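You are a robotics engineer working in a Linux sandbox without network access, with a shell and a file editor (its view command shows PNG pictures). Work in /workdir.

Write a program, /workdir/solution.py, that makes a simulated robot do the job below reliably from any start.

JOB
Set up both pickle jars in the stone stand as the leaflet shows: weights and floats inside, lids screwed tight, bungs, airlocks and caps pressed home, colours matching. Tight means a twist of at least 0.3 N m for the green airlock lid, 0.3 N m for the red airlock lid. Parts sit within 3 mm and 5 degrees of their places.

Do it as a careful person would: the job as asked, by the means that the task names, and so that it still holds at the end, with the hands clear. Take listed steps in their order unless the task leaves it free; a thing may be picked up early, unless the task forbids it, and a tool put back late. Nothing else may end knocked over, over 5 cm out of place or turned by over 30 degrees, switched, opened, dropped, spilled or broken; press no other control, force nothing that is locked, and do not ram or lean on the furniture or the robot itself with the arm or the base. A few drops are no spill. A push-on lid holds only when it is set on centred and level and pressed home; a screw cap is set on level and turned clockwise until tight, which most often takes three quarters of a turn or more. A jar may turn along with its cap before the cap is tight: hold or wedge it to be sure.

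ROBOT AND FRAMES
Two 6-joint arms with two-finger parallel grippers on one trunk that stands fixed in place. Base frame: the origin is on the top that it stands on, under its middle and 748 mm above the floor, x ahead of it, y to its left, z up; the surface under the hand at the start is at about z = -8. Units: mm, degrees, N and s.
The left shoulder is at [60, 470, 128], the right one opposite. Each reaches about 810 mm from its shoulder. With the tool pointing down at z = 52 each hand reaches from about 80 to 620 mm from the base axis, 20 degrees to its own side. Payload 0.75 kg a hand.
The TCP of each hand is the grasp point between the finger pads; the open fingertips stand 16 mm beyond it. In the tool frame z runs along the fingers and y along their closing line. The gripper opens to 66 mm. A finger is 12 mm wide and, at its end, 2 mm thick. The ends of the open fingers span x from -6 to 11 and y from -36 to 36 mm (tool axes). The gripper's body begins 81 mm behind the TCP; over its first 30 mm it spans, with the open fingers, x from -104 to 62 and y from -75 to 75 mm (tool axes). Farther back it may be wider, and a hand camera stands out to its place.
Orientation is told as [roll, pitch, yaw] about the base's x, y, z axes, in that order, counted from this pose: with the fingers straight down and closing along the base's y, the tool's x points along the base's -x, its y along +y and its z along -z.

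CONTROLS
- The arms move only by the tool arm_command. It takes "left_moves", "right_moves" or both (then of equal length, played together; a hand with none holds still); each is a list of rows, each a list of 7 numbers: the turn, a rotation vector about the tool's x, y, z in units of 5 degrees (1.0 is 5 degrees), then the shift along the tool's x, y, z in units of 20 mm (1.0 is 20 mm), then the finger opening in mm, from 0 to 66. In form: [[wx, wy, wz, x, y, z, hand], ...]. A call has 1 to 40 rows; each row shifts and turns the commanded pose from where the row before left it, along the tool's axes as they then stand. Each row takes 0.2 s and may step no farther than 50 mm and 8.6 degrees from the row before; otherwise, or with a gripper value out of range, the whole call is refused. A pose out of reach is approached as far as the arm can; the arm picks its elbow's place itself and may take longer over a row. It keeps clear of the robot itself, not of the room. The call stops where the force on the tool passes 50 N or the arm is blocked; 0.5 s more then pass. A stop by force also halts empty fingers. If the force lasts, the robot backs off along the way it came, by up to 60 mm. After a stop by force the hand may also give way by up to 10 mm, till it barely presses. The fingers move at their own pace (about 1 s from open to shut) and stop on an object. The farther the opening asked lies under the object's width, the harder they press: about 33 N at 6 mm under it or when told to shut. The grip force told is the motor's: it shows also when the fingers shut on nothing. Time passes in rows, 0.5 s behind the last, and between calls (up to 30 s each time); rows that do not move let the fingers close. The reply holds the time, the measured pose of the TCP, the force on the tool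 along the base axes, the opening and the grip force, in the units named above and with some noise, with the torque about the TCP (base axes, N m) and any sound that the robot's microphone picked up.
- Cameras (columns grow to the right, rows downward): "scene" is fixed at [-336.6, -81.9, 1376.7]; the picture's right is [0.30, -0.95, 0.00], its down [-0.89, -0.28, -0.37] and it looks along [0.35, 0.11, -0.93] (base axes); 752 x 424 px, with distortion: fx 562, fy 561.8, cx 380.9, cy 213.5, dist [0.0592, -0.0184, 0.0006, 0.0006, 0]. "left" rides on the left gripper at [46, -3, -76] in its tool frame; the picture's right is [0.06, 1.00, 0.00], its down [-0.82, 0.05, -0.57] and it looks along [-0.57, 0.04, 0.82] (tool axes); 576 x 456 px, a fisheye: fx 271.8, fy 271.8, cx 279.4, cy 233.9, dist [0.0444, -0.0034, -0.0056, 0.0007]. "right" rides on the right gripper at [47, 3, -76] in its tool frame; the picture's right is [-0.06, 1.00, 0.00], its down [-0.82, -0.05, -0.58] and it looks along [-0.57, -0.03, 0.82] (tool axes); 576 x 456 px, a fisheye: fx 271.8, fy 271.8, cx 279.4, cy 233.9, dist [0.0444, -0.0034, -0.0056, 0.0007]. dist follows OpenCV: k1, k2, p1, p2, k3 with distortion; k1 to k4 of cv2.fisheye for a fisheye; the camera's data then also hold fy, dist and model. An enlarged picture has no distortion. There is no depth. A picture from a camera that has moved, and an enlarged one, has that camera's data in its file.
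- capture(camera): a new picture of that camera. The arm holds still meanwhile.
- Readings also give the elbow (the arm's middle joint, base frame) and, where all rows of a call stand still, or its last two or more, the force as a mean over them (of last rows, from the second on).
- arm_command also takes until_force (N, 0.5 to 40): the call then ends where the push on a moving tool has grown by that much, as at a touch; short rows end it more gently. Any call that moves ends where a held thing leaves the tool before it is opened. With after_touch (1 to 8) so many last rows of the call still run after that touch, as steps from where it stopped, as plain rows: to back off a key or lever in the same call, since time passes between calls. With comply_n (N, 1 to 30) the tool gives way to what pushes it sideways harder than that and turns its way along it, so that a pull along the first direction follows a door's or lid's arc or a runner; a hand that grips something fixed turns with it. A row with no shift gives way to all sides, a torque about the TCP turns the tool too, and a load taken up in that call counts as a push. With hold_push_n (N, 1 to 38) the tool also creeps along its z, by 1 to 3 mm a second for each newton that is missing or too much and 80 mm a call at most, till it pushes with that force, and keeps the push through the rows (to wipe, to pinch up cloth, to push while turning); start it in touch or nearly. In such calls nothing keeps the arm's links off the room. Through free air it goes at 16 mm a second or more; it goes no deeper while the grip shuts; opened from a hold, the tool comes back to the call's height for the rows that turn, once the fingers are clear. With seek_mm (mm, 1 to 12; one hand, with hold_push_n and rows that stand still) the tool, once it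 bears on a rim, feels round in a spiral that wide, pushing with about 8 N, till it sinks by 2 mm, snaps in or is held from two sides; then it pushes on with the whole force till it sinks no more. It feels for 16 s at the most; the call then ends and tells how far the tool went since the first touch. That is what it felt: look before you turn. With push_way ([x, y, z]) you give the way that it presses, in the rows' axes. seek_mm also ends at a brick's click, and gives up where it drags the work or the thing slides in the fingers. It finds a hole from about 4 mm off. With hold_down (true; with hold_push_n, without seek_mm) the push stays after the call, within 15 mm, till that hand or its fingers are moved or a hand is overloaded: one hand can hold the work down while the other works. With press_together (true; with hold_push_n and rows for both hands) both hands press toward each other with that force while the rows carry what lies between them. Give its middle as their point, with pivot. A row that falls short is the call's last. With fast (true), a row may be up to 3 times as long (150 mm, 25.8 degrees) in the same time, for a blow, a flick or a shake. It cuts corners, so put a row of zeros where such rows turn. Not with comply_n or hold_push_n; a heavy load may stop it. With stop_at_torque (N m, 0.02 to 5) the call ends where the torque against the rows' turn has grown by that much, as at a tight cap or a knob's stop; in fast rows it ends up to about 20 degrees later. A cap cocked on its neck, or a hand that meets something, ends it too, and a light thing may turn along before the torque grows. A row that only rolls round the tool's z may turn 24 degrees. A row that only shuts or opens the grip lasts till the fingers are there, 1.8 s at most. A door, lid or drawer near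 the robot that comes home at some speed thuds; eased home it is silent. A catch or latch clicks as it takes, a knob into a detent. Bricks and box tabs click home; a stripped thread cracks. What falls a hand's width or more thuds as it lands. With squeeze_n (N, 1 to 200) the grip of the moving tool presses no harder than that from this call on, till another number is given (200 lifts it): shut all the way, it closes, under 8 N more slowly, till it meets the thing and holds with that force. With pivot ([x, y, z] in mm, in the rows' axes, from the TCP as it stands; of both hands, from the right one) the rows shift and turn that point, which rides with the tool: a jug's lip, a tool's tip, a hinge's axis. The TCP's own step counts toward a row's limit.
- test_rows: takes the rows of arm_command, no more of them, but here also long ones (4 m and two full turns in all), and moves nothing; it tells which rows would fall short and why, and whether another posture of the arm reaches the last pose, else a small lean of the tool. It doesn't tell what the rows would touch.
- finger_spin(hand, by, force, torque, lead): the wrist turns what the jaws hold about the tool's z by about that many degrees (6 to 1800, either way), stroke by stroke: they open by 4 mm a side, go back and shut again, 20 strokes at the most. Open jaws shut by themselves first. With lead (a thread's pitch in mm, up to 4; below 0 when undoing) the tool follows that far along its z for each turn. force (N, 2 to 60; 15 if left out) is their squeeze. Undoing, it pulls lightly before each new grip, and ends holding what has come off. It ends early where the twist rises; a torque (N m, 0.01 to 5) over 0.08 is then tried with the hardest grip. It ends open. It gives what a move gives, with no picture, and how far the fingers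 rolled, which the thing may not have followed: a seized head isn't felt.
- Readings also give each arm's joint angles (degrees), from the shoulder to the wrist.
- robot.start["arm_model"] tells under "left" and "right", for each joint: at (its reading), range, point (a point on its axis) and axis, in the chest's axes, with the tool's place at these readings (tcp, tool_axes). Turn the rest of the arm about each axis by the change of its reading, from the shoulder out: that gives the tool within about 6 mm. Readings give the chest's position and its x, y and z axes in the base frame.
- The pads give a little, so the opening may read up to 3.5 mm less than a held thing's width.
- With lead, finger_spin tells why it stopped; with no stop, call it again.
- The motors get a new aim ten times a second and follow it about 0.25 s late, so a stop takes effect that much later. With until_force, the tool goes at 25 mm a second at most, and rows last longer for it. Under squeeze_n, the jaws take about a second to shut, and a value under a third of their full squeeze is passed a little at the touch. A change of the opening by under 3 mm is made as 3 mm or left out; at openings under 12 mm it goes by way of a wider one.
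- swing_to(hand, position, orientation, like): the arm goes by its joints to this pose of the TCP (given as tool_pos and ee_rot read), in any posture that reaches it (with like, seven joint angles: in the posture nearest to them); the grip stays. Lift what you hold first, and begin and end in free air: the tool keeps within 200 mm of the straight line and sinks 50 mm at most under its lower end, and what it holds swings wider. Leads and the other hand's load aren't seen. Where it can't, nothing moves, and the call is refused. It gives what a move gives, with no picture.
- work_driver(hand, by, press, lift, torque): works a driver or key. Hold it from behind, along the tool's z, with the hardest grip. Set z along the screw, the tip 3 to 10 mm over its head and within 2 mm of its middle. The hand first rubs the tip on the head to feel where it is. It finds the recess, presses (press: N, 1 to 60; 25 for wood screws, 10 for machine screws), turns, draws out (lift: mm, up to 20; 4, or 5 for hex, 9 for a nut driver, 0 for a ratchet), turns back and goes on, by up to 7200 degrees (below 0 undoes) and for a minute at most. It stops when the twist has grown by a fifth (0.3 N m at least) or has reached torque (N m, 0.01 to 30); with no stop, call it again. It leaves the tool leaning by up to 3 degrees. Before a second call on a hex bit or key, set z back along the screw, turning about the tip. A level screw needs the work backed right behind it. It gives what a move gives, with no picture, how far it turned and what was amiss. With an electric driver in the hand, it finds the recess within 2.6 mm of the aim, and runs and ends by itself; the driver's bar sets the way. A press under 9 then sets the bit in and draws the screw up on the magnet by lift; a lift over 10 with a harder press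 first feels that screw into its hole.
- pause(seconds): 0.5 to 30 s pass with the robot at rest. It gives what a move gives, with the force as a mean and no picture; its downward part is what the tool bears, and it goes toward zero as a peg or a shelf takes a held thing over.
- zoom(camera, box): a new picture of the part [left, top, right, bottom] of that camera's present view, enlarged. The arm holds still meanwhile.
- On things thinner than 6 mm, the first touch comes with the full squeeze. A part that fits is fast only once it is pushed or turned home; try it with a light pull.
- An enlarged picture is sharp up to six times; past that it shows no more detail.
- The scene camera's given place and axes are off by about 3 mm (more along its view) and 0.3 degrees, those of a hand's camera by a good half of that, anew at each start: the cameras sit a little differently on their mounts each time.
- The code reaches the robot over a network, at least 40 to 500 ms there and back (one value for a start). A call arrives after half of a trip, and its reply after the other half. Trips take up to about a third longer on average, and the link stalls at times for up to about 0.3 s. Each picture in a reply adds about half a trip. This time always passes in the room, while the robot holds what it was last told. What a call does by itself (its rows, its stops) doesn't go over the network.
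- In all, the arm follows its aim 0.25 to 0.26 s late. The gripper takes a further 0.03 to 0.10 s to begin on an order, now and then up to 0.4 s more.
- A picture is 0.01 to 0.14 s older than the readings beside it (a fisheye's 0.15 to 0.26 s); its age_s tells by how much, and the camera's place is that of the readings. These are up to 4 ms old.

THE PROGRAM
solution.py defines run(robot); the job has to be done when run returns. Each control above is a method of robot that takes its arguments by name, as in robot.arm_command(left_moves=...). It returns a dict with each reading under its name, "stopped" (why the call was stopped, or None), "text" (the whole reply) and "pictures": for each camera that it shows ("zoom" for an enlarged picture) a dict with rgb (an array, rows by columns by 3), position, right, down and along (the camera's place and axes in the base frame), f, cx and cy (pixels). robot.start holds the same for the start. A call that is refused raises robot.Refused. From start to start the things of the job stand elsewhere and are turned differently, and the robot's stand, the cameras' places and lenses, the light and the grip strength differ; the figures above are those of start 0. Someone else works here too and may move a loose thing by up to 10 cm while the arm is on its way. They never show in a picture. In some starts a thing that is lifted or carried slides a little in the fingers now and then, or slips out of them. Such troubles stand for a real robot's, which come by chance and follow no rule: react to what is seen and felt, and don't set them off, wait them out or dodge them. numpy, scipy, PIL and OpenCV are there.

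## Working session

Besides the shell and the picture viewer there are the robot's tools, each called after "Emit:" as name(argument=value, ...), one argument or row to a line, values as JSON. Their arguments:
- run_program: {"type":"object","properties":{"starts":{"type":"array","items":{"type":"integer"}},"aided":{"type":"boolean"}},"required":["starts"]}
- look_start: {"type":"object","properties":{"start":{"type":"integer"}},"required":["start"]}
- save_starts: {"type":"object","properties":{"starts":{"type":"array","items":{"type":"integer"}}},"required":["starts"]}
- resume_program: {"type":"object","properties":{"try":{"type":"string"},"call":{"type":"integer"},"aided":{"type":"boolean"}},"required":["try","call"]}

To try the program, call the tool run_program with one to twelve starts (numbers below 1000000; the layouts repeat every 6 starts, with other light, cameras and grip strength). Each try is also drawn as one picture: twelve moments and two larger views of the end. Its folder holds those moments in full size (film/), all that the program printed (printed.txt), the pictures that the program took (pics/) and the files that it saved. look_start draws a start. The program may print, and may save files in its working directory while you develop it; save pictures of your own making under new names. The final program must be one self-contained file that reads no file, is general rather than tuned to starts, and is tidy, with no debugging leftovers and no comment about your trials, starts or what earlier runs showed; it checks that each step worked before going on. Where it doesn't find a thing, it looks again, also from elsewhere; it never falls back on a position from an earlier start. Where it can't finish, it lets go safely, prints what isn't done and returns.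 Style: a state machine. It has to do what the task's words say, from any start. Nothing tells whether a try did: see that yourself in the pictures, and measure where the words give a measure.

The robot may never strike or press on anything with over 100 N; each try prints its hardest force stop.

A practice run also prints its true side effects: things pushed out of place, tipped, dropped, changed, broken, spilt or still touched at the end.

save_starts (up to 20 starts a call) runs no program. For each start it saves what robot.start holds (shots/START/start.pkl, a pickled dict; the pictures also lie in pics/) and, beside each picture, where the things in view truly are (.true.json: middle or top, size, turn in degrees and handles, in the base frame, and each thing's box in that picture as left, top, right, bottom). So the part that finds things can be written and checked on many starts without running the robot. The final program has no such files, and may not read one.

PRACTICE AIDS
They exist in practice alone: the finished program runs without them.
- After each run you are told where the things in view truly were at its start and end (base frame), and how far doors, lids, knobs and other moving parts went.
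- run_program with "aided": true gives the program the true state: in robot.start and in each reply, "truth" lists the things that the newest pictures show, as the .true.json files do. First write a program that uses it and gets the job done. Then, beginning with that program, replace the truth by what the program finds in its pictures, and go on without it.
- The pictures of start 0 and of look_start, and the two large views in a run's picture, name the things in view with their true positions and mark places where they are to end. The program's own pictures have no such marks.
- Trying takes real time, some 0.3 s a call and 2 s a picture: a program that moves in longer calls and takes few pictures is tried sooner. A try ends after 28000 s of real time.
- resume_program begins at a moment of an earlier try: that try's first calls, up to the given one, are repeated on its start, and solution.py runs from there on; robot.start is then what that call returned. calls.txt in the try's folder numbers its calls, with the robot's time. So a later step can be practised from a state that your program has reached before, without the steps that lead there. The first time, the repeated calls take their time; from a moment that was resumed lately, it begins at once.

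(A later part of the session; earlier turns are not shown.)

View /workdir/my/sheet0.png

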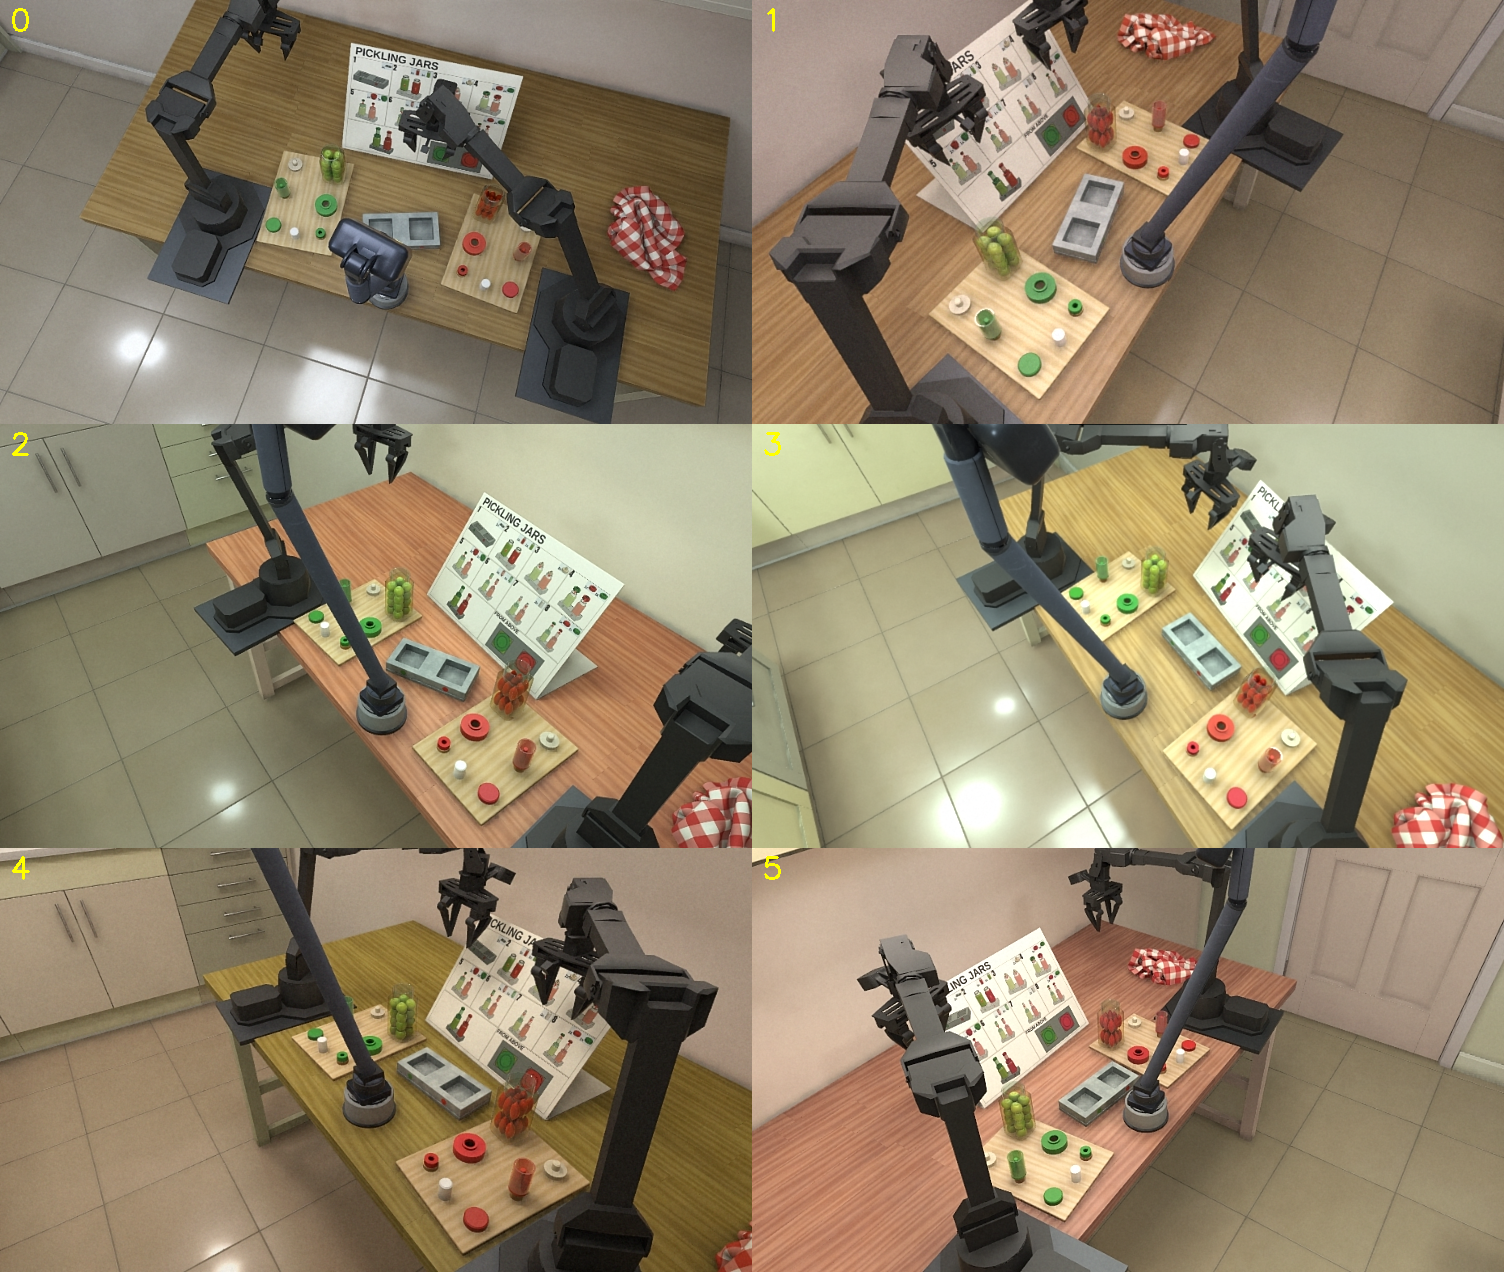

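```bash
cd /workdir; python3 - <<'E'
import json
for i in range(20):
    th={}
    for c in ('scene','left','right'):
        t=json.load(open(f'shots/{i}/pics/000_{c}.true.json'))
        for x in t['things']:
            if 'size' not in x:
                if i<4: print(i,c,x)
                continue
            n=x['name']
            if n in('pickle weight','airlock float'): n+=' L' if x['centre'][1]>0 else ' R'
            th[n]=x
    print(i, '; '.join(f"{n.replace('airlock ','')}: {x['centre'][0]:.0f},{x['centre'][1]:.0f} y{x['yaw']:.0f}" for n,x in sorted(th.items())), th['jar stand']['foot_top_z'], set(x['tilt'] for x in th.values()))
E
```

```text
0 float L: 59,264 y-84; float R: 74,-232 y-94; green airlock: 158,331 y-84; green cap: 68,329 y-84; green lid: 159,216 y-84; green bung: 80,203 y-84; green tomato jar: 254,225 y-84; jar stand: 149,8 y-71; pickle weight L: 248,335 y-84; pickle weight R: 264,-298 y-94; pickling leaflet: 452,32 y-86; red airlock: 174,-296 y-94; red cap: 84,-296 y-94; red lid: 173,-181 y-94; red bung: 93,-170 y-94; red pepper jar: 267,-188 y-94 [-8.0, 26.0] {0}
1 float L: 24,228 y-87; float R: 95,-263 y-86; green airlock: 125,291 y-87; green cap: 35,291 y-87; green lid: 122,175 y-87; green bung: 42,166 y-87; green tomato jar: 217,181 y-87; jar stand: 158,-9 y-68; pickle weight L: 215,291 y-87; pickle weight R: 293,-302 y-86; pickling leaflet: 430,-45 y-84; red airlock: 203,-313 y-86; red cap: 114,-325 y-86; red lid: 186,-199 y-86; red bung: 106,-199 y-86; red pepper jar: 281,-193 y-86 [-4.0, 30.0] {0}
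2 scene {'name': 'checked towel', 'centre': [288.0, -589.0, 15.0], 'corners': [[223.0, -526.0, -4.0], [138.0, -678.0, -6.0], [389.0, -631.0, -6.0], [388.0, -539.0, 10.0]], 'top_z': 67.0, 'own_corners': [[260.0, -579.0, -6.0], [386.0, -541.0, -6.0], [389.0, -631.0, -6.0], [138.0, -678.0, -6.0]], 'lies_open': 0.23, 'box': [670, 352, 775, 434]}
2 left {'name': 'checked towel', 'centre': [288.0, -589.0, 15.0], 'corners': [[223.0, -526.0, -4.0], [138.0, -678.0, -6.0], [389.0, -631.0, -6.0], [388.0, -539.0, 10.0]], 'top_z': 67.0, 'own_corners': [[260.0, -579.0, -6.0], [386.0, -541.0, -6.0], [389.0, -631.0, -6.0], [138.0, -678.0, -6.0]], 'lies_open': 0.23}
2 right {'name': 'checked towel', 'centre': [288.0, -589.0, 15.0], 'corners': [[223.0, -526.0, -4.0], [138.0, -678.0, -6.0], [389.0, -631.0, -6.0], [388.0, -539.0, 10.0]], 'top_z': 67.0, 'own_corners': [[260.0, -579.0, -6.0], [386.0, -541.0, -6.0], [389.0, -631.0, -6.0], [138.0, -678.0, -6.0]], 'lies_open': 0.23, 'box': [-30, -85, 236, 161]}
2 float L: 47,270 y-91; float R: 17,-211 y-94; green airlock: 153,326 y-91; green cap: 63,333 y-91; green lid: 141,211 y-91; green bung: 61,207 y-91; green tomato jar: 236,210 y-91; jar stand: 164,13 y-69; pickle weight L: 243,320 y-91; pickle weight R: 208,-278 y-94; red airlock: 118,-276 y-94; red cap: 27,-275 y-94; red lid: 117,-160 y-94; red bung: 37,-149 y-94; red pepper jar: 211,-168 y-94 [-7.0, 27.0] {0}
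3 float L: 69,261 y-86; float R: 27,-255 y-88; green airlock: 169,325 y-86; green cap: 79,325 y-86; green lid: 168,210 y-86; green bung: 88,199 y-86; green tomato jar: 262,217 y-86; jar stand: 223,-15 y-93; pickle weight L: 259,327 y-86; pickle weight R: 224,-299 y-88; pickling leaflet: 438,-36 y-101; red airlock: 135,-307 y-88; red cap: 45,-317 y-88; red lid: 120,-193 y-88; red bung: 40,-191 y-88; red pepper jar: 215,-189 y-88 [-6.0, 28.0] {0}
4 float L: 0,220 y-85; float R: 0,-254 y-92; green airlock: 100,285 y-85; green cap: 9,284 y-85; green lid: 99,170 y-85; green bung: 20,158 y-85; green tomato jar: 194,178 y-85; jar stand: 168,-22 y-82; pickle weight L: 190,288 y-85; pickle weight R: 193,-312 y-92; pickling leaflet: 381,-1 y-91; red airlock: 103,-314 y-92; red cap: 13,-317 y-92; red lid: 97,-199 y-92; red bung: 17,-191 y-92; red pepper jar: 192,-202 y-92 [-4.0, 30.0] {0}
5 float L: 37,245 y-89; float R: 13,-216 y-100; green airlock: 141,304 y-89; green cap: 51,308 y-89; green lid: 133,188 y-89; green bung: 53,182 y-89; green tomato jar: 227,190 y-89; jar stand: 130,-1 y-101; pickle weight L: 231,300 y-89; pickle weight R: 197,-300 y-100; red airlock: 107,-290 y-100; red cap: 17,-281 y-100; red lid: 116,-175 y-100; red bung: 38,-157 y-100; red pepper jar: 210,-191 y-100 [-6.0, 28.0] {0}
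6 float L: 59,264 y-84; green airlock: 158,331 y-84; green cap: 68,329 y-84; green lid: 159,216 y-84; green bung: 80,203 y-84; green tomato jar: 254,225 y-84; jar stand: 149,8 y-71; pepper board: 174,-236 y-94; pickle weight L: 248,335 y-84; pickle weight R: 264,-298 y-94; pickling leaflet: 452,32 y-86; red airlock: 174,-296 y-94; red lid: 173,-181 y-94; red bung: 93,-170 y-94; red pepper jar: 267,-188 y-94; tomato board: 159,271 y-84 [-8.0, 26.0] {0}
7 float L: 24,228 y-87; float R: 95,-263 y-86; green airlock: 125,291 y-87; green cap: 35,291 y-87; green lid: 122,175 y-87; green bung: 42,166 y-87; green tomato jar: 217,181 y-87; jar stand: 158,-9 y-68; pickle weight L: 215,291 y-87; pickle weight R: 293,-302 y-86; pickling leaflet: 430,-45 y-84; red airlock: 203,-313 y-86; red cap: 114,-325 y-86; red lid: 186,-199 y-86; red bung: 106,-199 y-86; red pepper jar: 281,-193 y-86 [-4.0, 30.0] {0}
8 float L: 47,270 y-91; float R: 17,-211 y-94; green airlock: 153,326 y-91; green cap: 63,333 y-91; green lid: 141,211 y-91; green bung: 61,207 y-91; green tomato jar: 236,210 y-91; jar stand: 164,13 y-69; pickle weight L: 242,320 y-91; pickle weight R: 208,-278 y-94; pickling leaflet: 412,0 y-99; red airlock: 118,-276 y-94; red cap: 28,-275 y-94; red lid: 117,-160 y-94; red bung: 37,-149 y-94; red pepper jar: 211,-168 y-94 [-7.0, 27.0] {0}
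9 float L: 69,261 y-86; float R: 28,-255 y-88; green airlock: 169,325 y-86; green cap: 79,325 y-86; green lid: 168,210 y-86; green bung: 88,199 y-86; green tomato jar: 262,217 y-86; jar stand: 223,-15 y-93; pickle weight L: 259,327 y-86; pickle weight R: 224,-299 y-88; pickling leaflet: 438,-36 y-101; red airlock: 135,-307 y-88; red cap: 45,-317 y-88; red lid: 120,-193 y-88; red bung: 40,-191 y-88; red pepper jar: 215,-189 y-88 [-6.0, 28.0] {0}
10 float L: 0,220 y-85; float R: 0,-254 y-92; green airlock: 100,285 y-85; green cap: 10,284 y-85; green lid: 99,170 y-85; green bung: 20,158 y-85; green tomato jar: 194,178 y-85; jar stand: 168,-22 y-82; pickle weight L: 190,288 y-85; pickle weight R: 193,-312 y-92; pickling leaflet: 381,-1 y-91; red airlock: 103,-314 y-92; red cap: 13,-317 y-92; red lid: 97,-199 y-92; red bung: 17,-191 y-92; red pepper jar: 191,-202 y-92 [-4.0, 30.0] {0}
11 float L: 37,245 y-89; float R: 13,-216 y-100; green airlock: 141,304 y-89; green cap: 51,308 y-89; green lid: 133,188 y-89; green bung: 53,182 y-89; green tomato jar: 228,190 y-89; jar stand: 130,-1 y-101; pickle weight L: 231,300 y-89; pickle weight R: 197,-300 y-100; pickling leaflet: 432,-45 y-94; red airlock: 107,-290 y-100; red cap: 17,-281 y-100; red lid: 116,-175 y-100; red bung: 38,-157 y-100; red pepper jar: 210,-191 y-100 [-6.0, 28.0] {0}
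12 float L: 59,264 y-84; float R: 74,-232 y-94; green airlock: 158,331 y-84; green cap: 68,329 y-84; green lid: 159,216 y-84; green bung: 80,203 y-84; green tomato jar: 254,225 y-84; jar stand: 149,8 y-71; pickle weight L: 248,335 y-84; pickle weight R: 264,-298 y-94; pickling leaflet: 452,32 y-86; red airlock: 174,-296 y-94; red cap: 84,-296 y-94; red lid: 173,-181 y-94; red bung: 93,-170 y-94; red pepper jar: 267,-188 y-94 [-8.0, 26.0] {0}
13 float L: 24,228 y-87; float R: 95,-263 y-86; green airlock: 125,291 y-87; green cap: 35,291 y-87; green lid: 122,175 y-87; green bung: 42,166 y-87; green tomato jar: 217,181 y-87; jar stand: 158,-9 y-68; pickle weight L: 215,291 y-87; pickle weight R: 293,-302 y-86; pickling leaflet: 430,-45 y-84; red airlock: 203,-313 y-86; red cap: 114,-325 y-86; red lid: 186,-199 y-86; red bung: 106,-199 y-86; red pepper jar: 281,-193 y-86 [-4.0, 30.0] {0}
14 float L: 47,270 y-91; float R: 17,-211 y-94; green airlock: 153,326 y-91; green cap: 63,333 y-91; green lid: 141,211 y-91; green bung: 61,207 y-91; green tomato jar: 236,210 y-91; jar stand: 164,13 y-69; pickle weight L: 243,320 y-91; pickle weight R: 208,-278 y-94; pickling leaflet: 412,0 y-99; red airlock: 118,-276 y-94; red cap: 27,-275 y-94; red lid: 117,-160 y-94; red bung: 37,-149 y-94; red pepper jar: 211,-168 y-94 [-7.0, 27.0] {0}
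15 float L: 69,261 y-86; float R: 28,-255 y-88; green airlock: 169,325 y-86; green cap: 79,325 y-86; green lid: 168,210 y-86; green bung: 88,199 y-86; green tomato jar: 262,217 y-86; jar stand: 223,-15 y-93; pickle weight L: 259,327 y-86; pickle weight R: 224,-299 y-88; pickling leaflet: 438,-36 y-101; red airlock: 135,-307 y-88; red cap: 45,-317 y-88; red lid: 120,-193 y-88; red bung: 40,-191 y-88; red pepper jar: 215,-189 y-88 [-6.0, 28.0] {0}
16 float L: 0,220 y-85; float R: 0,-254 y-92; green airlock: 100,285 y-85; green cap: 9,284 y-85; green lid: 99,170 y-85; green bung: 20,158 y-85; green tomato jar: 194,178 y-85; jar stand: 168,-22 y-82; pickle weight L: 190,288 y-85; pickle weight R: 193,-312 y-92; pickling leaflet: 381,-1 y-91; red airlock: 103,-314 y-92; red cap: 13,-317 y-92; red lid: 97,-199 y-92; red bung: 17,-191 y-92; red pepper jar: 191,-202 y-92 [-4.0, 30.0] {0}
17 float L: 37,245 y-89; float R: 13,-216 y-100; green airlock: 141,304 y-89; green cap: 51,308 y-89; green lid: 133,188 y-89; green bung: 53,182 y-89; green tomato jar: 227,190 y-89; jar stand: 130,-1 y-101; pickle weight L: 231,300 y-89; pickle weight R: 197,-300 y-100; pickling leaflet: 432,-45 y-94; red airlock: 107,-290 y-100; red cap: 17,-281 y-100; red lid: 116,-175 y-100; red bung: 38,-157 y-100; red pepper jar: 210,-191 y-100 [-6.0, 28.0] {0}
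18 float L: 59,264 y-84; float R: 74,-232 y-94; green airlock: 158,331 y-84; green cap: 68,329 y-84; green lid: 159,216 y-84; green bung: 80,203 y-84; green tomato jar: 254,225 y-84; jar stand: 149,8 y-71; pickle weight L: 248,335 y-84; pickle weight R: 264,-298 y-94; pickling leaflet: 452,32 y-86; red airlock: 174,-296 y-94; red cap: 84,-296 y-94; red lid: 173,-181 y-94; red bung: 93,-170 y-94; red pepper jar: 267,-188 y-94 [-8.0, 26.0] {0}
19 float L: 24,228 y-87; float R: 95,-263 y-86; green airlock: 125,291 y-87; green cap: 35,291 y-87; green lid: 122,175 y-87; green bung: 42,166 y-87; green tomato jar: 217,181 y-87; jar stand: 158,-9 y-68; pickle weight L: 215,291 y-87; pickle weight R: 293,-302 y-86; pickling leaflet: 430,-45 y-84; red airlock: 203,-313 y-86; red cap: 114,-325 y-86; red lid: 186,-199 y-86; red bung: 106,-199 y-86; red pepper jar: 281,-193 y-86 [-4.0, 30.0] {0}
```

View /workdir/my/sheet1.png

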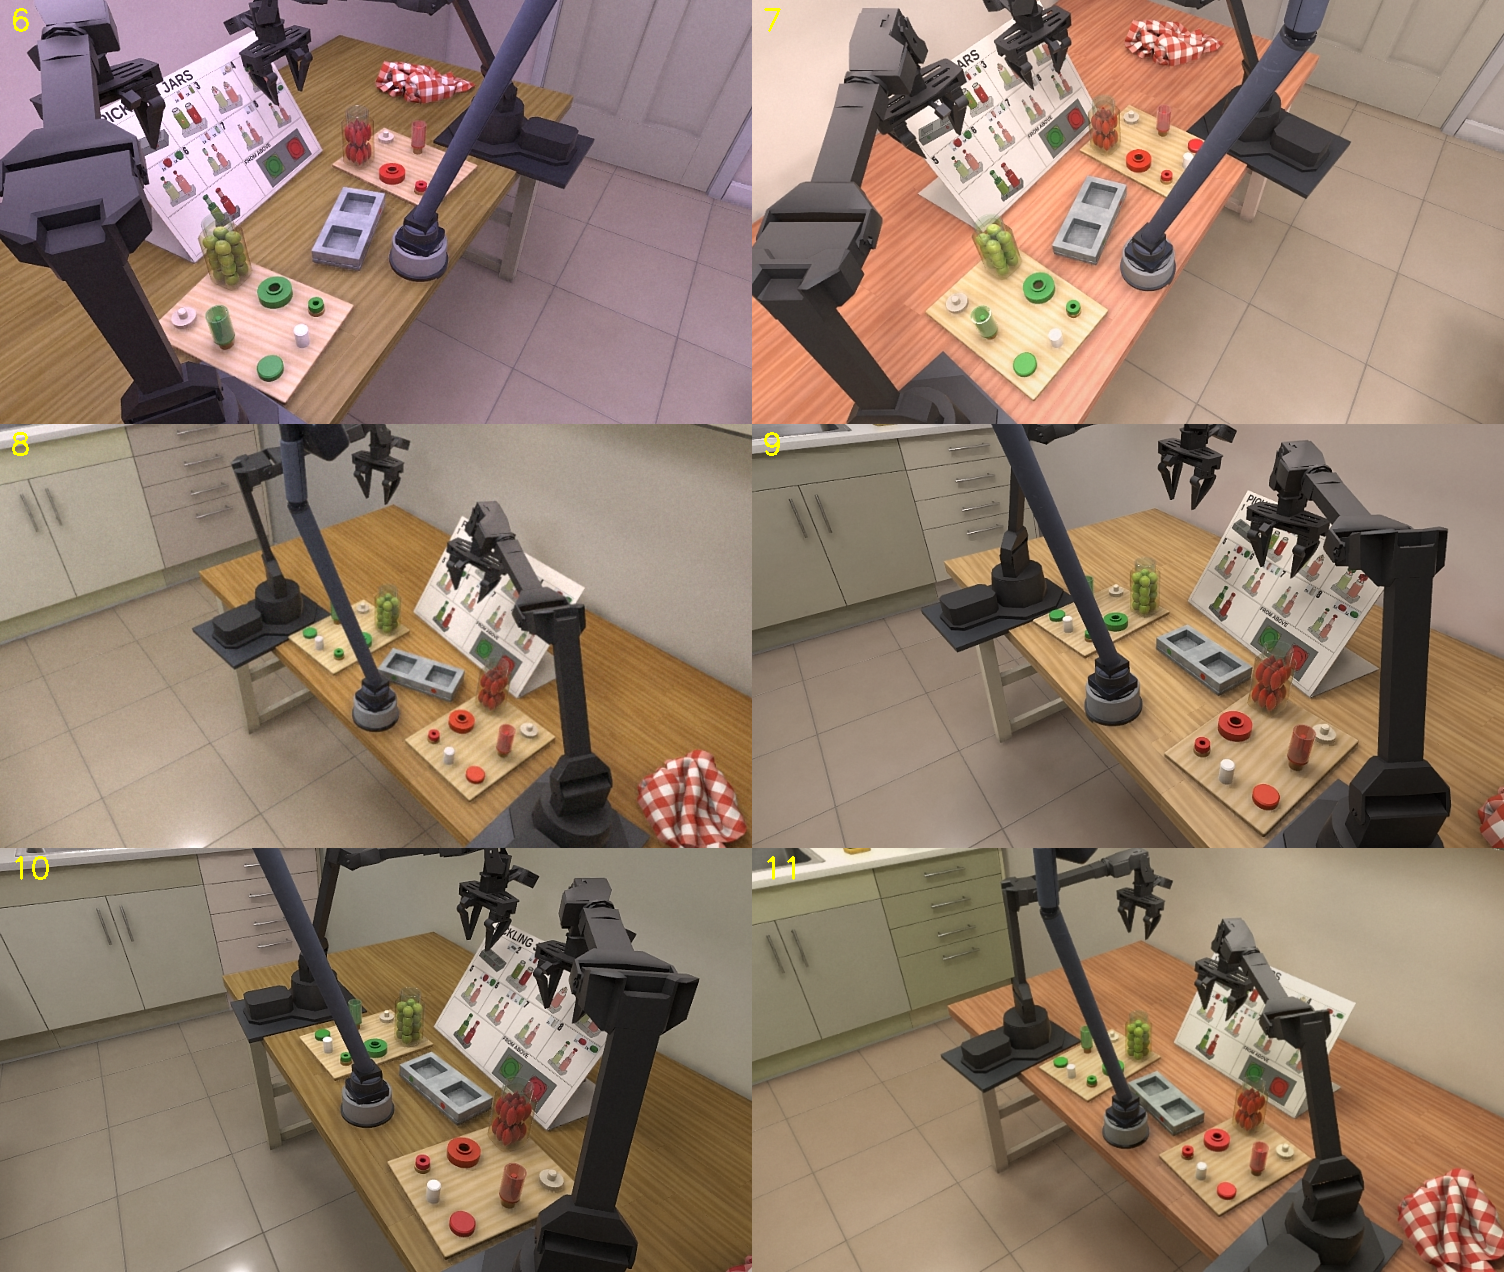

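View /workdir/my/sheet2.png

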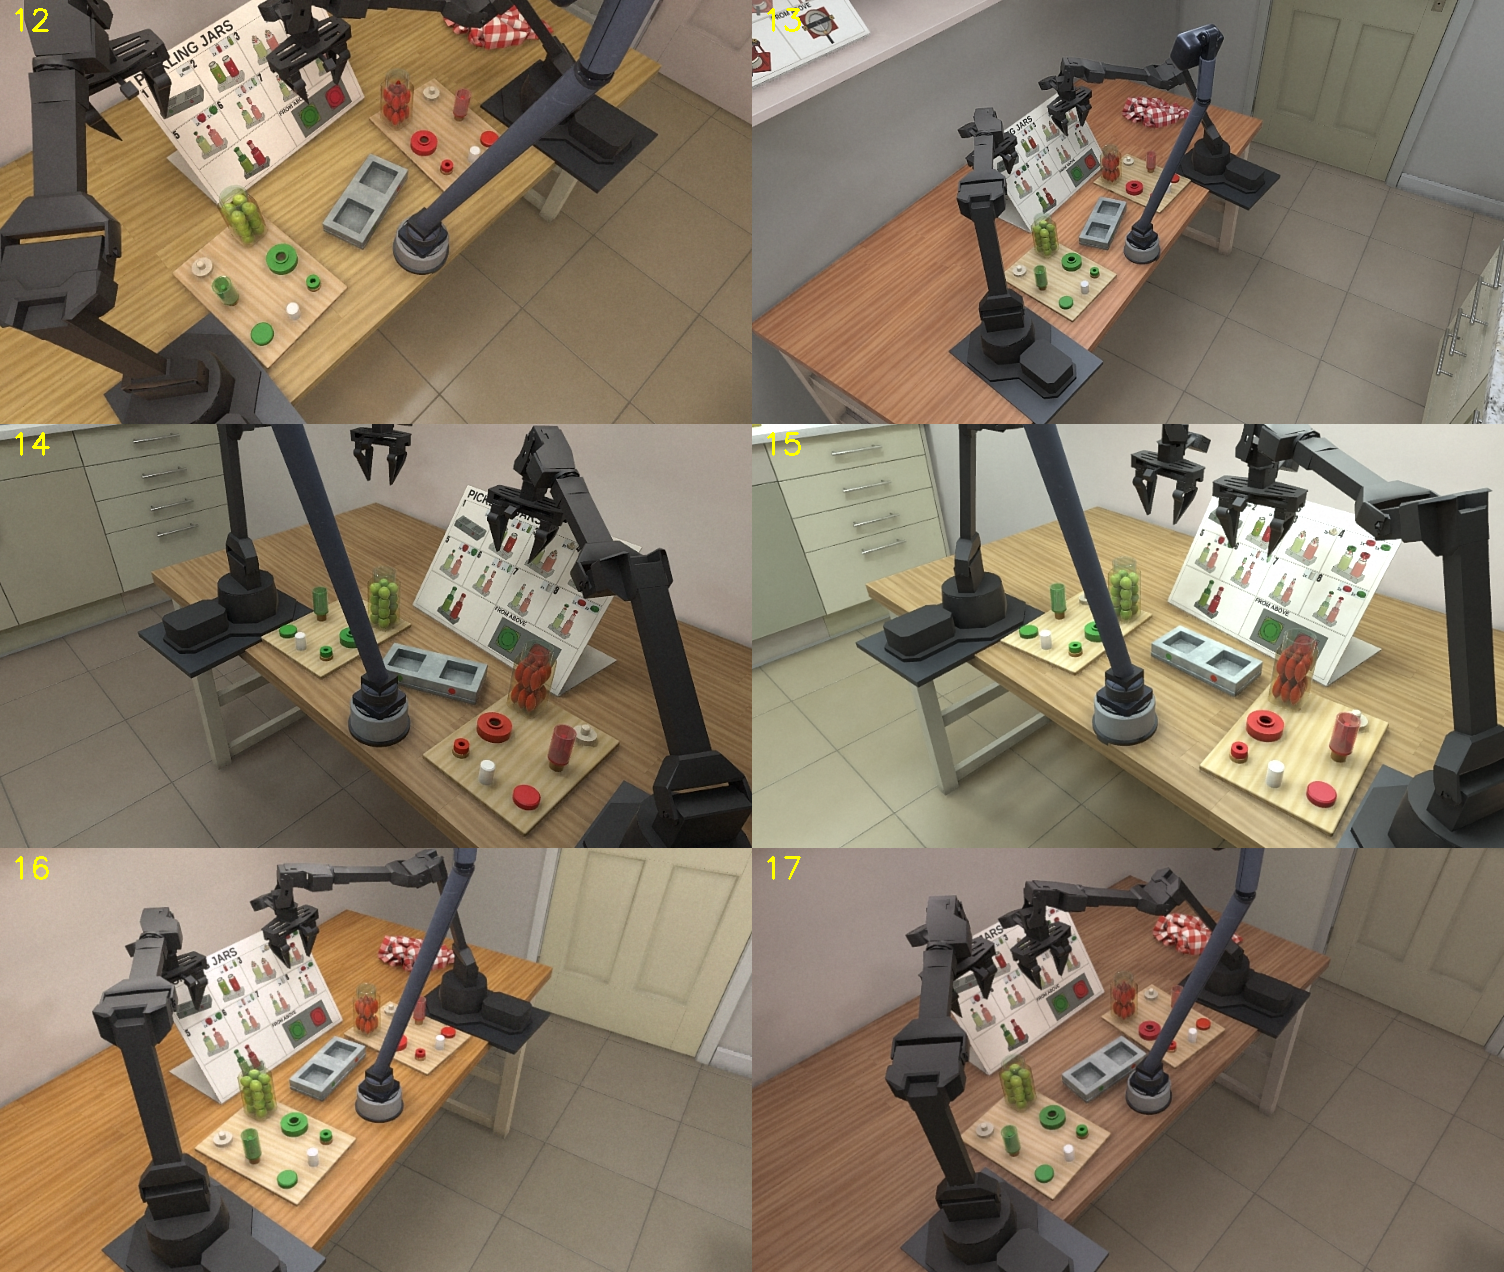

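```bash
cd /workdir; cat > solution.py <<'E'
import numpy as np, json
def run(robot):
    print([m for m in dir(robot) if not m.startswith('_')])
    print(json.dumps(robot.start.get('truth'),default=str)[:6000])
    for box in ([425,60,630,280],[450,60,560,170],[520,100,630,220],[425,130,530,230],[470,180,590,280],[380,210,490,280],[410,230,585,400],[480,230,545,300],[430,280,500,360],[500,300,570,360],[290,135,425,245]):
        r=robot.zoom(camera='scene',box=box)
        print(r['text'])
        print({k:(v.shape if hasattr(v,'shape') and v.ndim>1 else v) for k,v in r['pictures']['zoom'].items()})
E
```

```text
(no output)
```

Emit:
run_program(
  starts=[2],
  aided=true,
)

```text
start 2: the program ran to its end; ended at 1 s after 11 calls; force stops 0; side effects: none; picture: runs/003_start2/film.png
truly, at the start (base frame, mm): jar stand middle [164.0, 13.0, 10.0], turned -69.0 degrees; green tomato jar middle [236.0, 210.0, 69.0], turned -91.0 degrees; pickle weight middle [243.0, 320.0, 16.0], turned -91.0 degrees; airlock float middle [47.0, 270.0, 20.0], turned -91.0 degrees; red pepper jar middle [211.0, -168.0, 69.0], turned -94.0 degrees; pickle weight middle [208.0, -278.0, 16.0], turned -94.0 degrees; airlock float middle [17.0, -211.0, 20.0], turned -94.0 degrees; green airlock lid middle [141.0, 211.0, 14.0], turned -91.0 degrees; green bung middle [61.0, 207.0, 14.0], turned -91.0 degrees; green airlock middle [153.0, 326.0, 42.0], turned -91.0 degrees; green airlock cap middle [63.0, 333.0, 9.0], turned -91.0 degrees; red airlock lid middle [117.0, -160.0, 14.0], turned -94.0 degrees; red bung middle [37.0, -149.0, 14.0], turned -94.0 degrees; red airlock middle [118.0, -276.0, 42.0], turned -94.0 degrees; red airlock cap middle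 [27.0, -275.0, 9.0], turned -94.0 degrees; checked towel middle [288.0, -589.0, 15.0], its own corners [[260.0, -579.0, -6.0], [386.0, -541.0, -6.0], [389.0, -631.0, -6.0], [138.0, -678.0, -6.0]], 23% lying open
truly, at the end (base frame, mm): jar stand middle [164.0, 13.0, 10.0], turned -69.0 degrees; green tomato jar middle [236.0, 210.0, 69.0], turned -91.0 degrees; pickle weight middle [243.0, 320.0, 16.0], turned -91.0 degrees; airlock float middle [47.0, 270.0, 20.0], turned -91.0 degrees; red pepper jar middle [211.0, -168.0, 69.0], turned -94.0 degrees; pickle weight middle [208.0, -278.0, 16.0], turned -94.0 degrees; airlock float middle [17.0, -211.0, 20.0], turned -94.0 degrees; green airlock lid middle [141.0, 211.0, 14.0], turned -91.0 degrees; green bung middle [61.0, 207.0, 14.0], turned -91.0 degrees; green airlock middle [153.0, 326.0, 42.0], turned -91.0 degrees; green airlock cap middle [63.0, 333.0, 9.0], turned -91.0 degrees; red airlock lid middle [117.0, -160.0, 14.0], turned -94.0 degrees; red bung middle [37.0, -149.0, 14.0], turned -94.0 degrees; red airlock middle [118.0, -276.0, 42.0], turned -94.0 degrees; red airlock cap middle [27.0, -275.0, 9.0], turned -94.0 degrees; checked towel middle [288.0, -589.0, 15.0], its own corners [[260.0, -579.0, -6.0], [386.0, -541.0, -6.0], [389.0, -631.0, -6.0], [138.0, -678.0, -6.0]], 23% lying open
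 1747.8, 'cx': -301.0, 'cy': 397.7, 'age_s': 0.048, 'rgb': (421, 752, 3)}
4.21 times; it has an f, cx and cy of its own
{'position': array([-415.4, -491.4,  870. ]), 'right': array([ 0.7627, -0.6467,  0.    ]), 'down': array([-0.4552, -0.5368, -0.7104]), 'along': array([ 0.4595,  0.5418, -0.7038]), 'f': 2084.7, 'cx': -28.6, 'cy': 351.0, 'age_s': 0.028, 'rgb': (421, 752, 3)}
4.22 times; it has an f, cx and cy of its own
{'position': array([-415.4, -491.4,  870. ]), 'right': array([ 0.7627, -0.6467,  0.    ]), 'down': array([-0.4552, -0.5368, -0.7104]), 'along': array([ 0.4595,  0.5418, -0.7038]), 'f': 2088.1, 'cx': -247.4, 'cy': 140.9, 'age_s': 0.031, 'rgb': (421, 752, 3)}
6.02 times; it has an f, cx and cy of its own
{'position': array([-415.4, -491.4,  870. ]), 'right': array([ 0.7627, -0.6467,  0.    ]), 'down': array([-0.4552, -0.5368, -0.7104]), 'along': array([ 0.4595,  0.5418, -0.7038]), 'f': 2981.6, 'cx': 51.4, 'cy': 20.8, 'age_s': 0.035, 'rgb': (421, 752, 3)}
2.49 times; it has an f, cx and cy of its own
{'position': array([-415.4, -491.4,  870. ]), 'right': array([ 0.7627, -0.6467,  0.    ]), 'down': array([-0.4552, -0.5368, -0.7104]), 'along': array([ 0.4595,  0.5418, -0.7038]), 'f': 1235.1, 'cx': 88.2, 'cy': -40.7, 'age_s': 0.038, 'rgb': (421, 752, 3)}
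6.03 times; it has an f, cx and cy of its own
{'position': array([-415.4, -491.4,  870. ]), 'right': array([ 0.7627, -0.6467,  0.    ]), 'down': array([-0.4552, -0.5368, -0.7104]), 'along': array([ 0.4595,  0.5418, -0.7038]), 'f': 2985.1, 'cx': -412.3, 'cy': -98.7, 'age_s': 0.052, 'rgb': (421, 752, 3)}
5.29 times; it has an f, cx and cy of its own
{'position': array([-415.4, -491.4,  870. ]), 'right': array([ 0.7627, -0.6467,  0.    ]), 'down': array([-0.4552, -0.5368, -0.7104]), 'along': array([ 0.4595,  0.5418, -0.7038]), 'f': 2621.7, 'cx': -66.9, 'cy': -350.3, 'age_s': 0.055, 'rgb': (421, 752, 3)}
7.05 times; it has an f, cx and cy of its own
{'position': array([-415.4, -491.4,  870. ]), 'right': array([ 0.7627, -0.6467,  0.    ]), 'down': array([-0.4552, -0.5368, -0.7104]), 'along': array([ 0.4595,  0.5418, -0.7038]), 'f': 3493.3, 'cx': -700.3, 'cy': -603.8, 'age_s': 0.025, 'rgb': (421, 752, 3)}
3.83 times; it has an f, cx and cy of its own
{'position': array([-415.4, -491.4,  870. ]), 'right': array([ 0.7627, -0.6467,  0.    ]), 'down': array([-0.4552, -0.5368, -0.7104]), 'along': array([ 0.4595,  0.5418, -0.7038]), 'f': 1895.2, 'cx': 465.2, 'cy': 299.9, 'age_s': 0.039, 'rgb': (421, 752, 3)}
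```

```bash
cd /workdir; ls -R runs/003_start2 | head -60; head -c 7000 runs/003_start2/printed.txt; cat runs/003_start2/calls.txt | head -20
cat > my/mont.py <<'E'
import sys, cv2, numpy as np
# mont.py out cols scale files...
out,cols,scale=sys.argv[1],int(sys.argv[2]),float(sys.argv[3])
ims=[]
for f in sys.argv[4:]:
    im=cv2.imread(f); im=cv2.resize(im,None,fx=scale,fy=scale,interpolation=cv2.INTER_AREA if scale<1 else cv2.INTER_CUBIC)
    cv2.putText(im,f.split('/')[-1][:-4],(4,14),0,0.5,(0,255,255),1)
    ims.append(im)
H=max(i.shape[0] for i in ims);W=max(i.shape[1] for i in ims)
rows=(len(ims)+cols-1)//cols
M=np.zeros((rows*H,cols*W,3),np.uint8)
for k,im in enumerate(ims): M[k//cols*H:k//cols*H+im.shape[0],k%cols*W:k%cols*W+im.shape[1]]=im
cv2.imwrite(out,M)
E
python3 my/mont.py my/m.png 2 1 runs/003_start2/pics/00[1-6]_zoom.png;python3 my/mont.py my/m2.png 2 1 runs/003_start2/pics/00[7-9]_zoom.png runs/003_start2/pics/01*_zoom.png
```

```text
runs/003_start2:
calls.txt
film
film.png
pics
printed.txt
solution.py

runs/003_start2/film:
00_0s.png
01_0s.png
02_0s.png
03_0s.png
04_0s.png
05_0s.png
06_1s.png
07_1s.png
08_1s.png
09_1s.png
10_1s.png
11_1s.png

runs/003_start2/pics:
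000_left.json
000_left.png
000_right.json
000_right.png
000_scene.json
000_scene.png
001_zoom.json
001_zoom.png
002_zoom.json
002_zoom.png
003_zoom.json
003_zoom.png
004_zoom.json
004_zoom.png
005_zoom.json
005_zoom.png
006_zoom.json
006_zoom.png
007_zoom.json
007_zoom.png
008_zoom.json
008_zoom.png
009_zoom.json
009_zoom.png
010_zoom.json
010_zoom.png
011_zoom.json
011_zoom.png
['Refused', 'start']
[{"name": "jar stand", "centre": [164.0, 13.0, 10.0], "size": [196.0, 92.0, 34.0], "yaw": -69.0, "tilt": 0, "foot_top_z": [-7.0, 27.0]}, {"name": "green tomato jar", "centre": [236.0, 210.0, 69.0], "size": [58.0, 58.0, 132.0], "yaw": -91.0, "tilt": 0, "foot_top_z": [3.0, 135.0]}, {"name": "pickle weight", "centre": [243.0, 320.0, 16.0], "size": [38.0, 38.0, 26.0], "yaw": -91.0, "tilt": 0, "foot_top_z": [3.0, 29.0]}, {"name": "airlock float", "centre": [47.0, 270.0, 20.0], "size": [22.0, 22.0, 34.0], "yaw": -91.0, "tilt": 0, "foot_top_z": [3.0, 37.0]}, {"name": "red pepper jar", "centre": [211.0, -168.0, 69.0], "size": [58.0, 58.0, 132.0], "yaw": -94.0, "tilt": 0, "foot_top_z": [3.0, 135.0]}, {"name": "pickle weight", "centre": [208.0, -278.0, 16.0], "size": [38.0, 38.0, 26.0], "yaw": -94.0, "tilt": 0, "foot_top_z": [3.0, 29.0]}, {"name": "airlock float", "centre": [17.0, -211.0, 20.0], "size": [22.0, 22.0, 34.0], "yaw": -94.0, "tilt": 0, "foot_top_z": [3.0, 37.0]}, {"name": "green airlock lid", "centre": [141.0, 211.0, 14.0], "size": [58.0, 58.0, 22.0], "yaw": -91.0, "tilt": 0, "foot_top_z": [3.0, 25.0]}, {"name": "green bung", "centre": [61.0, 207.0, 14.0], "size": [25.0, 24.0, 19.0], "yaw": -91.0, "tilt": 0, "foot_top_z": [4.0, 23.0]}, {"name": "green airlock", "centre": [153.0, 326.0, 42.0], "size": [33.0, 33.0, 73.0], "yaw": -91.0, "tilt": 0, "foot_top_z": [5.0, 78.0]}, {"name":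 "green airlock cap", "centre": [63.0, 333.0, 9.0], "size": [39.0, 39.0, 12.0], "yaw": -91.0, "tilt": 0, "foot_top_z": [3.0, 15.0]}, {"name": "red airlock lid", "centre": [117.0, -160.0, 14.0], "size": [58.0, 58.0, 22.0], "yaw": -94.0, "tilt": 0, "foot_top_z": [3.0, 25.0]}, {"name": "red bung", "centre": [37.0, -149.0, 14.0], "size": [25.0, 24.0, 19.0], "yaw": -94.0, "tilt": 0, "foot_top_z": [4.0, 23.0]}, {"name": "red airlock", "centre": [118.0, -276.0, 42.0], "size": [33.0, 33.0, 73.0], "yaw": -94.0, "tilt": 0, "foot_top_z": [5.0, 78.0]}, {"name": "red airlock cap", "centre": [27.0, -275.0, 9.0], "size": [39.0, 39.0, 12.0], "yaw": -94.0, "tilt": 0, "foot_top_z": [3.0, 15.0]}, {"name": "checked towel", "centre": [288.0, -589.0, 15.0], "corners": [[223.0, -526.0, -4.0], [138.0, -678.0, -6.0], [389.0, -631.0, -6.0], [388.0, -539.0, 10.0]], "top_z": 67.0, "own_corners": [[260.0, -579.0, -6.0], [386.0, -541.0, -6.0], [389.0, -631.0, -6.0], [138.0, -678.0, -6.0]], "lies_open": 0.23}]
1.92 times; it has an f, cx and cy of its own
{'position': array([-415.4, -491.4,  870. ]), 'right': array([ 0.7627, -0.6467,  0.    ]), 'down': array([-0.4552, -0.5368, -0.7104]), 'along': array([ 0.4595,  0.5418, -0.7038]), 'f': 950.8, 'cx': 98.2, 'cy': 293.1, 'age_s': 0.041, 'rgb': (421, 752, 3)}
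3.84 times; it has an f, cx and cy of its own
{'position': array([-415.4, -491.4,  870. ]), 'right': array([ 0.7627, -0.6467,  0.    ]), 'down': array([-0.4552, -0.5368, -0.7104]), 'along': array([ 0.4595,  0.5418, -0.7038]), 'f': 1903.6, 'cx': -97.4, 'cy': 586.5, 'age_s': 0.044, 'rgb': (421, 752, 3)}
3.53 times; it has an f, cx and cy of its own
{'position': array([-415.4, -491.4,  870. ]), 'right': array([ 0.7627, -0.6467,  0.    ]), 'down': array([-0.4552, -0.5368, -0.7104]), 'along': array([ 0.4595,  0.5418, -0.7038]), 'f': 1747.8, 'cx': -301.0, 'cy': 397.7, 'age_s': 0.048, 'rgb': (421, 752, 3)}
4.21 times; it has an f, cx and cy of its own
{'position': array([-415.4, -491.4,  870. ]), 'right': array([ 0.7627, -0.6467,  0.    ]), 'down': array([-0.4552, -0.5368, -0.7104]), 'along': array([ 0.4595,  0.5418, -0.7038]), 'f': 2084.7, 'cx': -28.6, 'cy': 351.0, 'age_s': 0.028, 'rgb': (421, 752, 3)}
4.22 times; it has an f, cx and cy of its own
{'position': array([-415.4, -491.4,  870. ]), 'right': array([ 0.7627, -0.6467,  0.    ]), 'down': array([-0.4552, -0.5368, -0.7104]), 'along': array([ 0.4595,  0.5418, -0.7038]), 'f': 2088.1, 'cx': -247.4, 'cy': 140.9, 'age_s': 0.031, 'rgb': (421, 752, 3)}
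6.02 times; it has an f, cx and cy of its own
{'position': array([-415.4, -491.4,  870. ]), 'right': array([ 0.7627, -0.6467,  0.    ]), 'down': array([-0.4552, -0.5368, -0.7104]), 'along': array([ 0.4595,  0.5418, -0.7038]), 'f': 2981.6, 'cx': 51.4, 'cy': 20.8, 'age_s': 0.035, 'rgb': (421, 752, 3)}
2.49 times; it has an f, cx and cy of its own
{'position': array([-415.4, -491.4,  870. ]), 'right': array([ 0.7627, -0.6467,  0.    ]), 'down': array([-0.4552, -0.5368, -0.7104]), 'along': array([ 0.4595,  0.5418, -0.7038]), 'f': 1235.1, 'cx': 88.2, 'cy': -40.7, 'age_s': 0.038, 'rgb': (421, 752, 3)}
6.03 times; it has an f, cx and cy of its own
{'position': array([-415.4, -491.4,  870. ]), 'right': array([ 0.7627, -0.6467,  0.    ]), 'down': array([-0.4552, -0.5368, -0.7104]), 'along': array([ 0.4595,  0.5418, -0.7038]), 'f': 2985.1, 'cx': -412.3, 'cy': -98.7, 'age_s': 0.052, 'rgb': (421, 752, 3)}
5.29 times; it has an f, cx and cy of its own
{'position': array([-415.4, -491.4,  870. ]), 'right': array([ 0.7627, -0.6467,  0.    ]), 'down': array([-0.4552, -0.5368, -0.7104]), 'along': array([ 0.4595,  0.5418, -0.7038]), 'f': 2621.7, 'cx': -66.9, 'cy': -350.3, 'age_s': 0.055, 'rgb': (421, 752, 3)}
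7.05 times; it has an f, cx and cy of its own
{'position': array([-415.4, -491.4,  870. ]), 'right': array([ 0.7627, -0.6467,  0.    ]), 'down': array([-0.4552, -0.5368, -0.7104]), 'along': array([ 0.4595,  0.5418, -0.7038]), 'f': 3493.3, 'cx': -700.3, 'cy': -603.8, 'age_s': 0.025, 'rgb': (421, 752, 3)}
3.83 times; it has an f, cx and cy of its own
{'position': array([-415.4, -491.4,  870. ]), 'right': array([ 0.7627, -0.6467,  0.    ]), 'down': array([-0.4552, -0.5368, -0.7104]), 'along': array([ 0.4595,  0.5418, -0.7038]), 'f': 1895.2, 'cx': 465.2, 'cy': 299.9, 'age_s': 0.039, 'rgb': (421, 752, 3)}
1 0.1 s zoom
2 0.1 s zoom
3 0.2 s zoom
4 0.3 s zoom
5 0.3 s zoom
6 0.4 s zoom
7 0.5 s zoom
8 0.6 s zoom
9 0.6 s zoom
10 0.7 s zoom
11 0.8 s zoom
```

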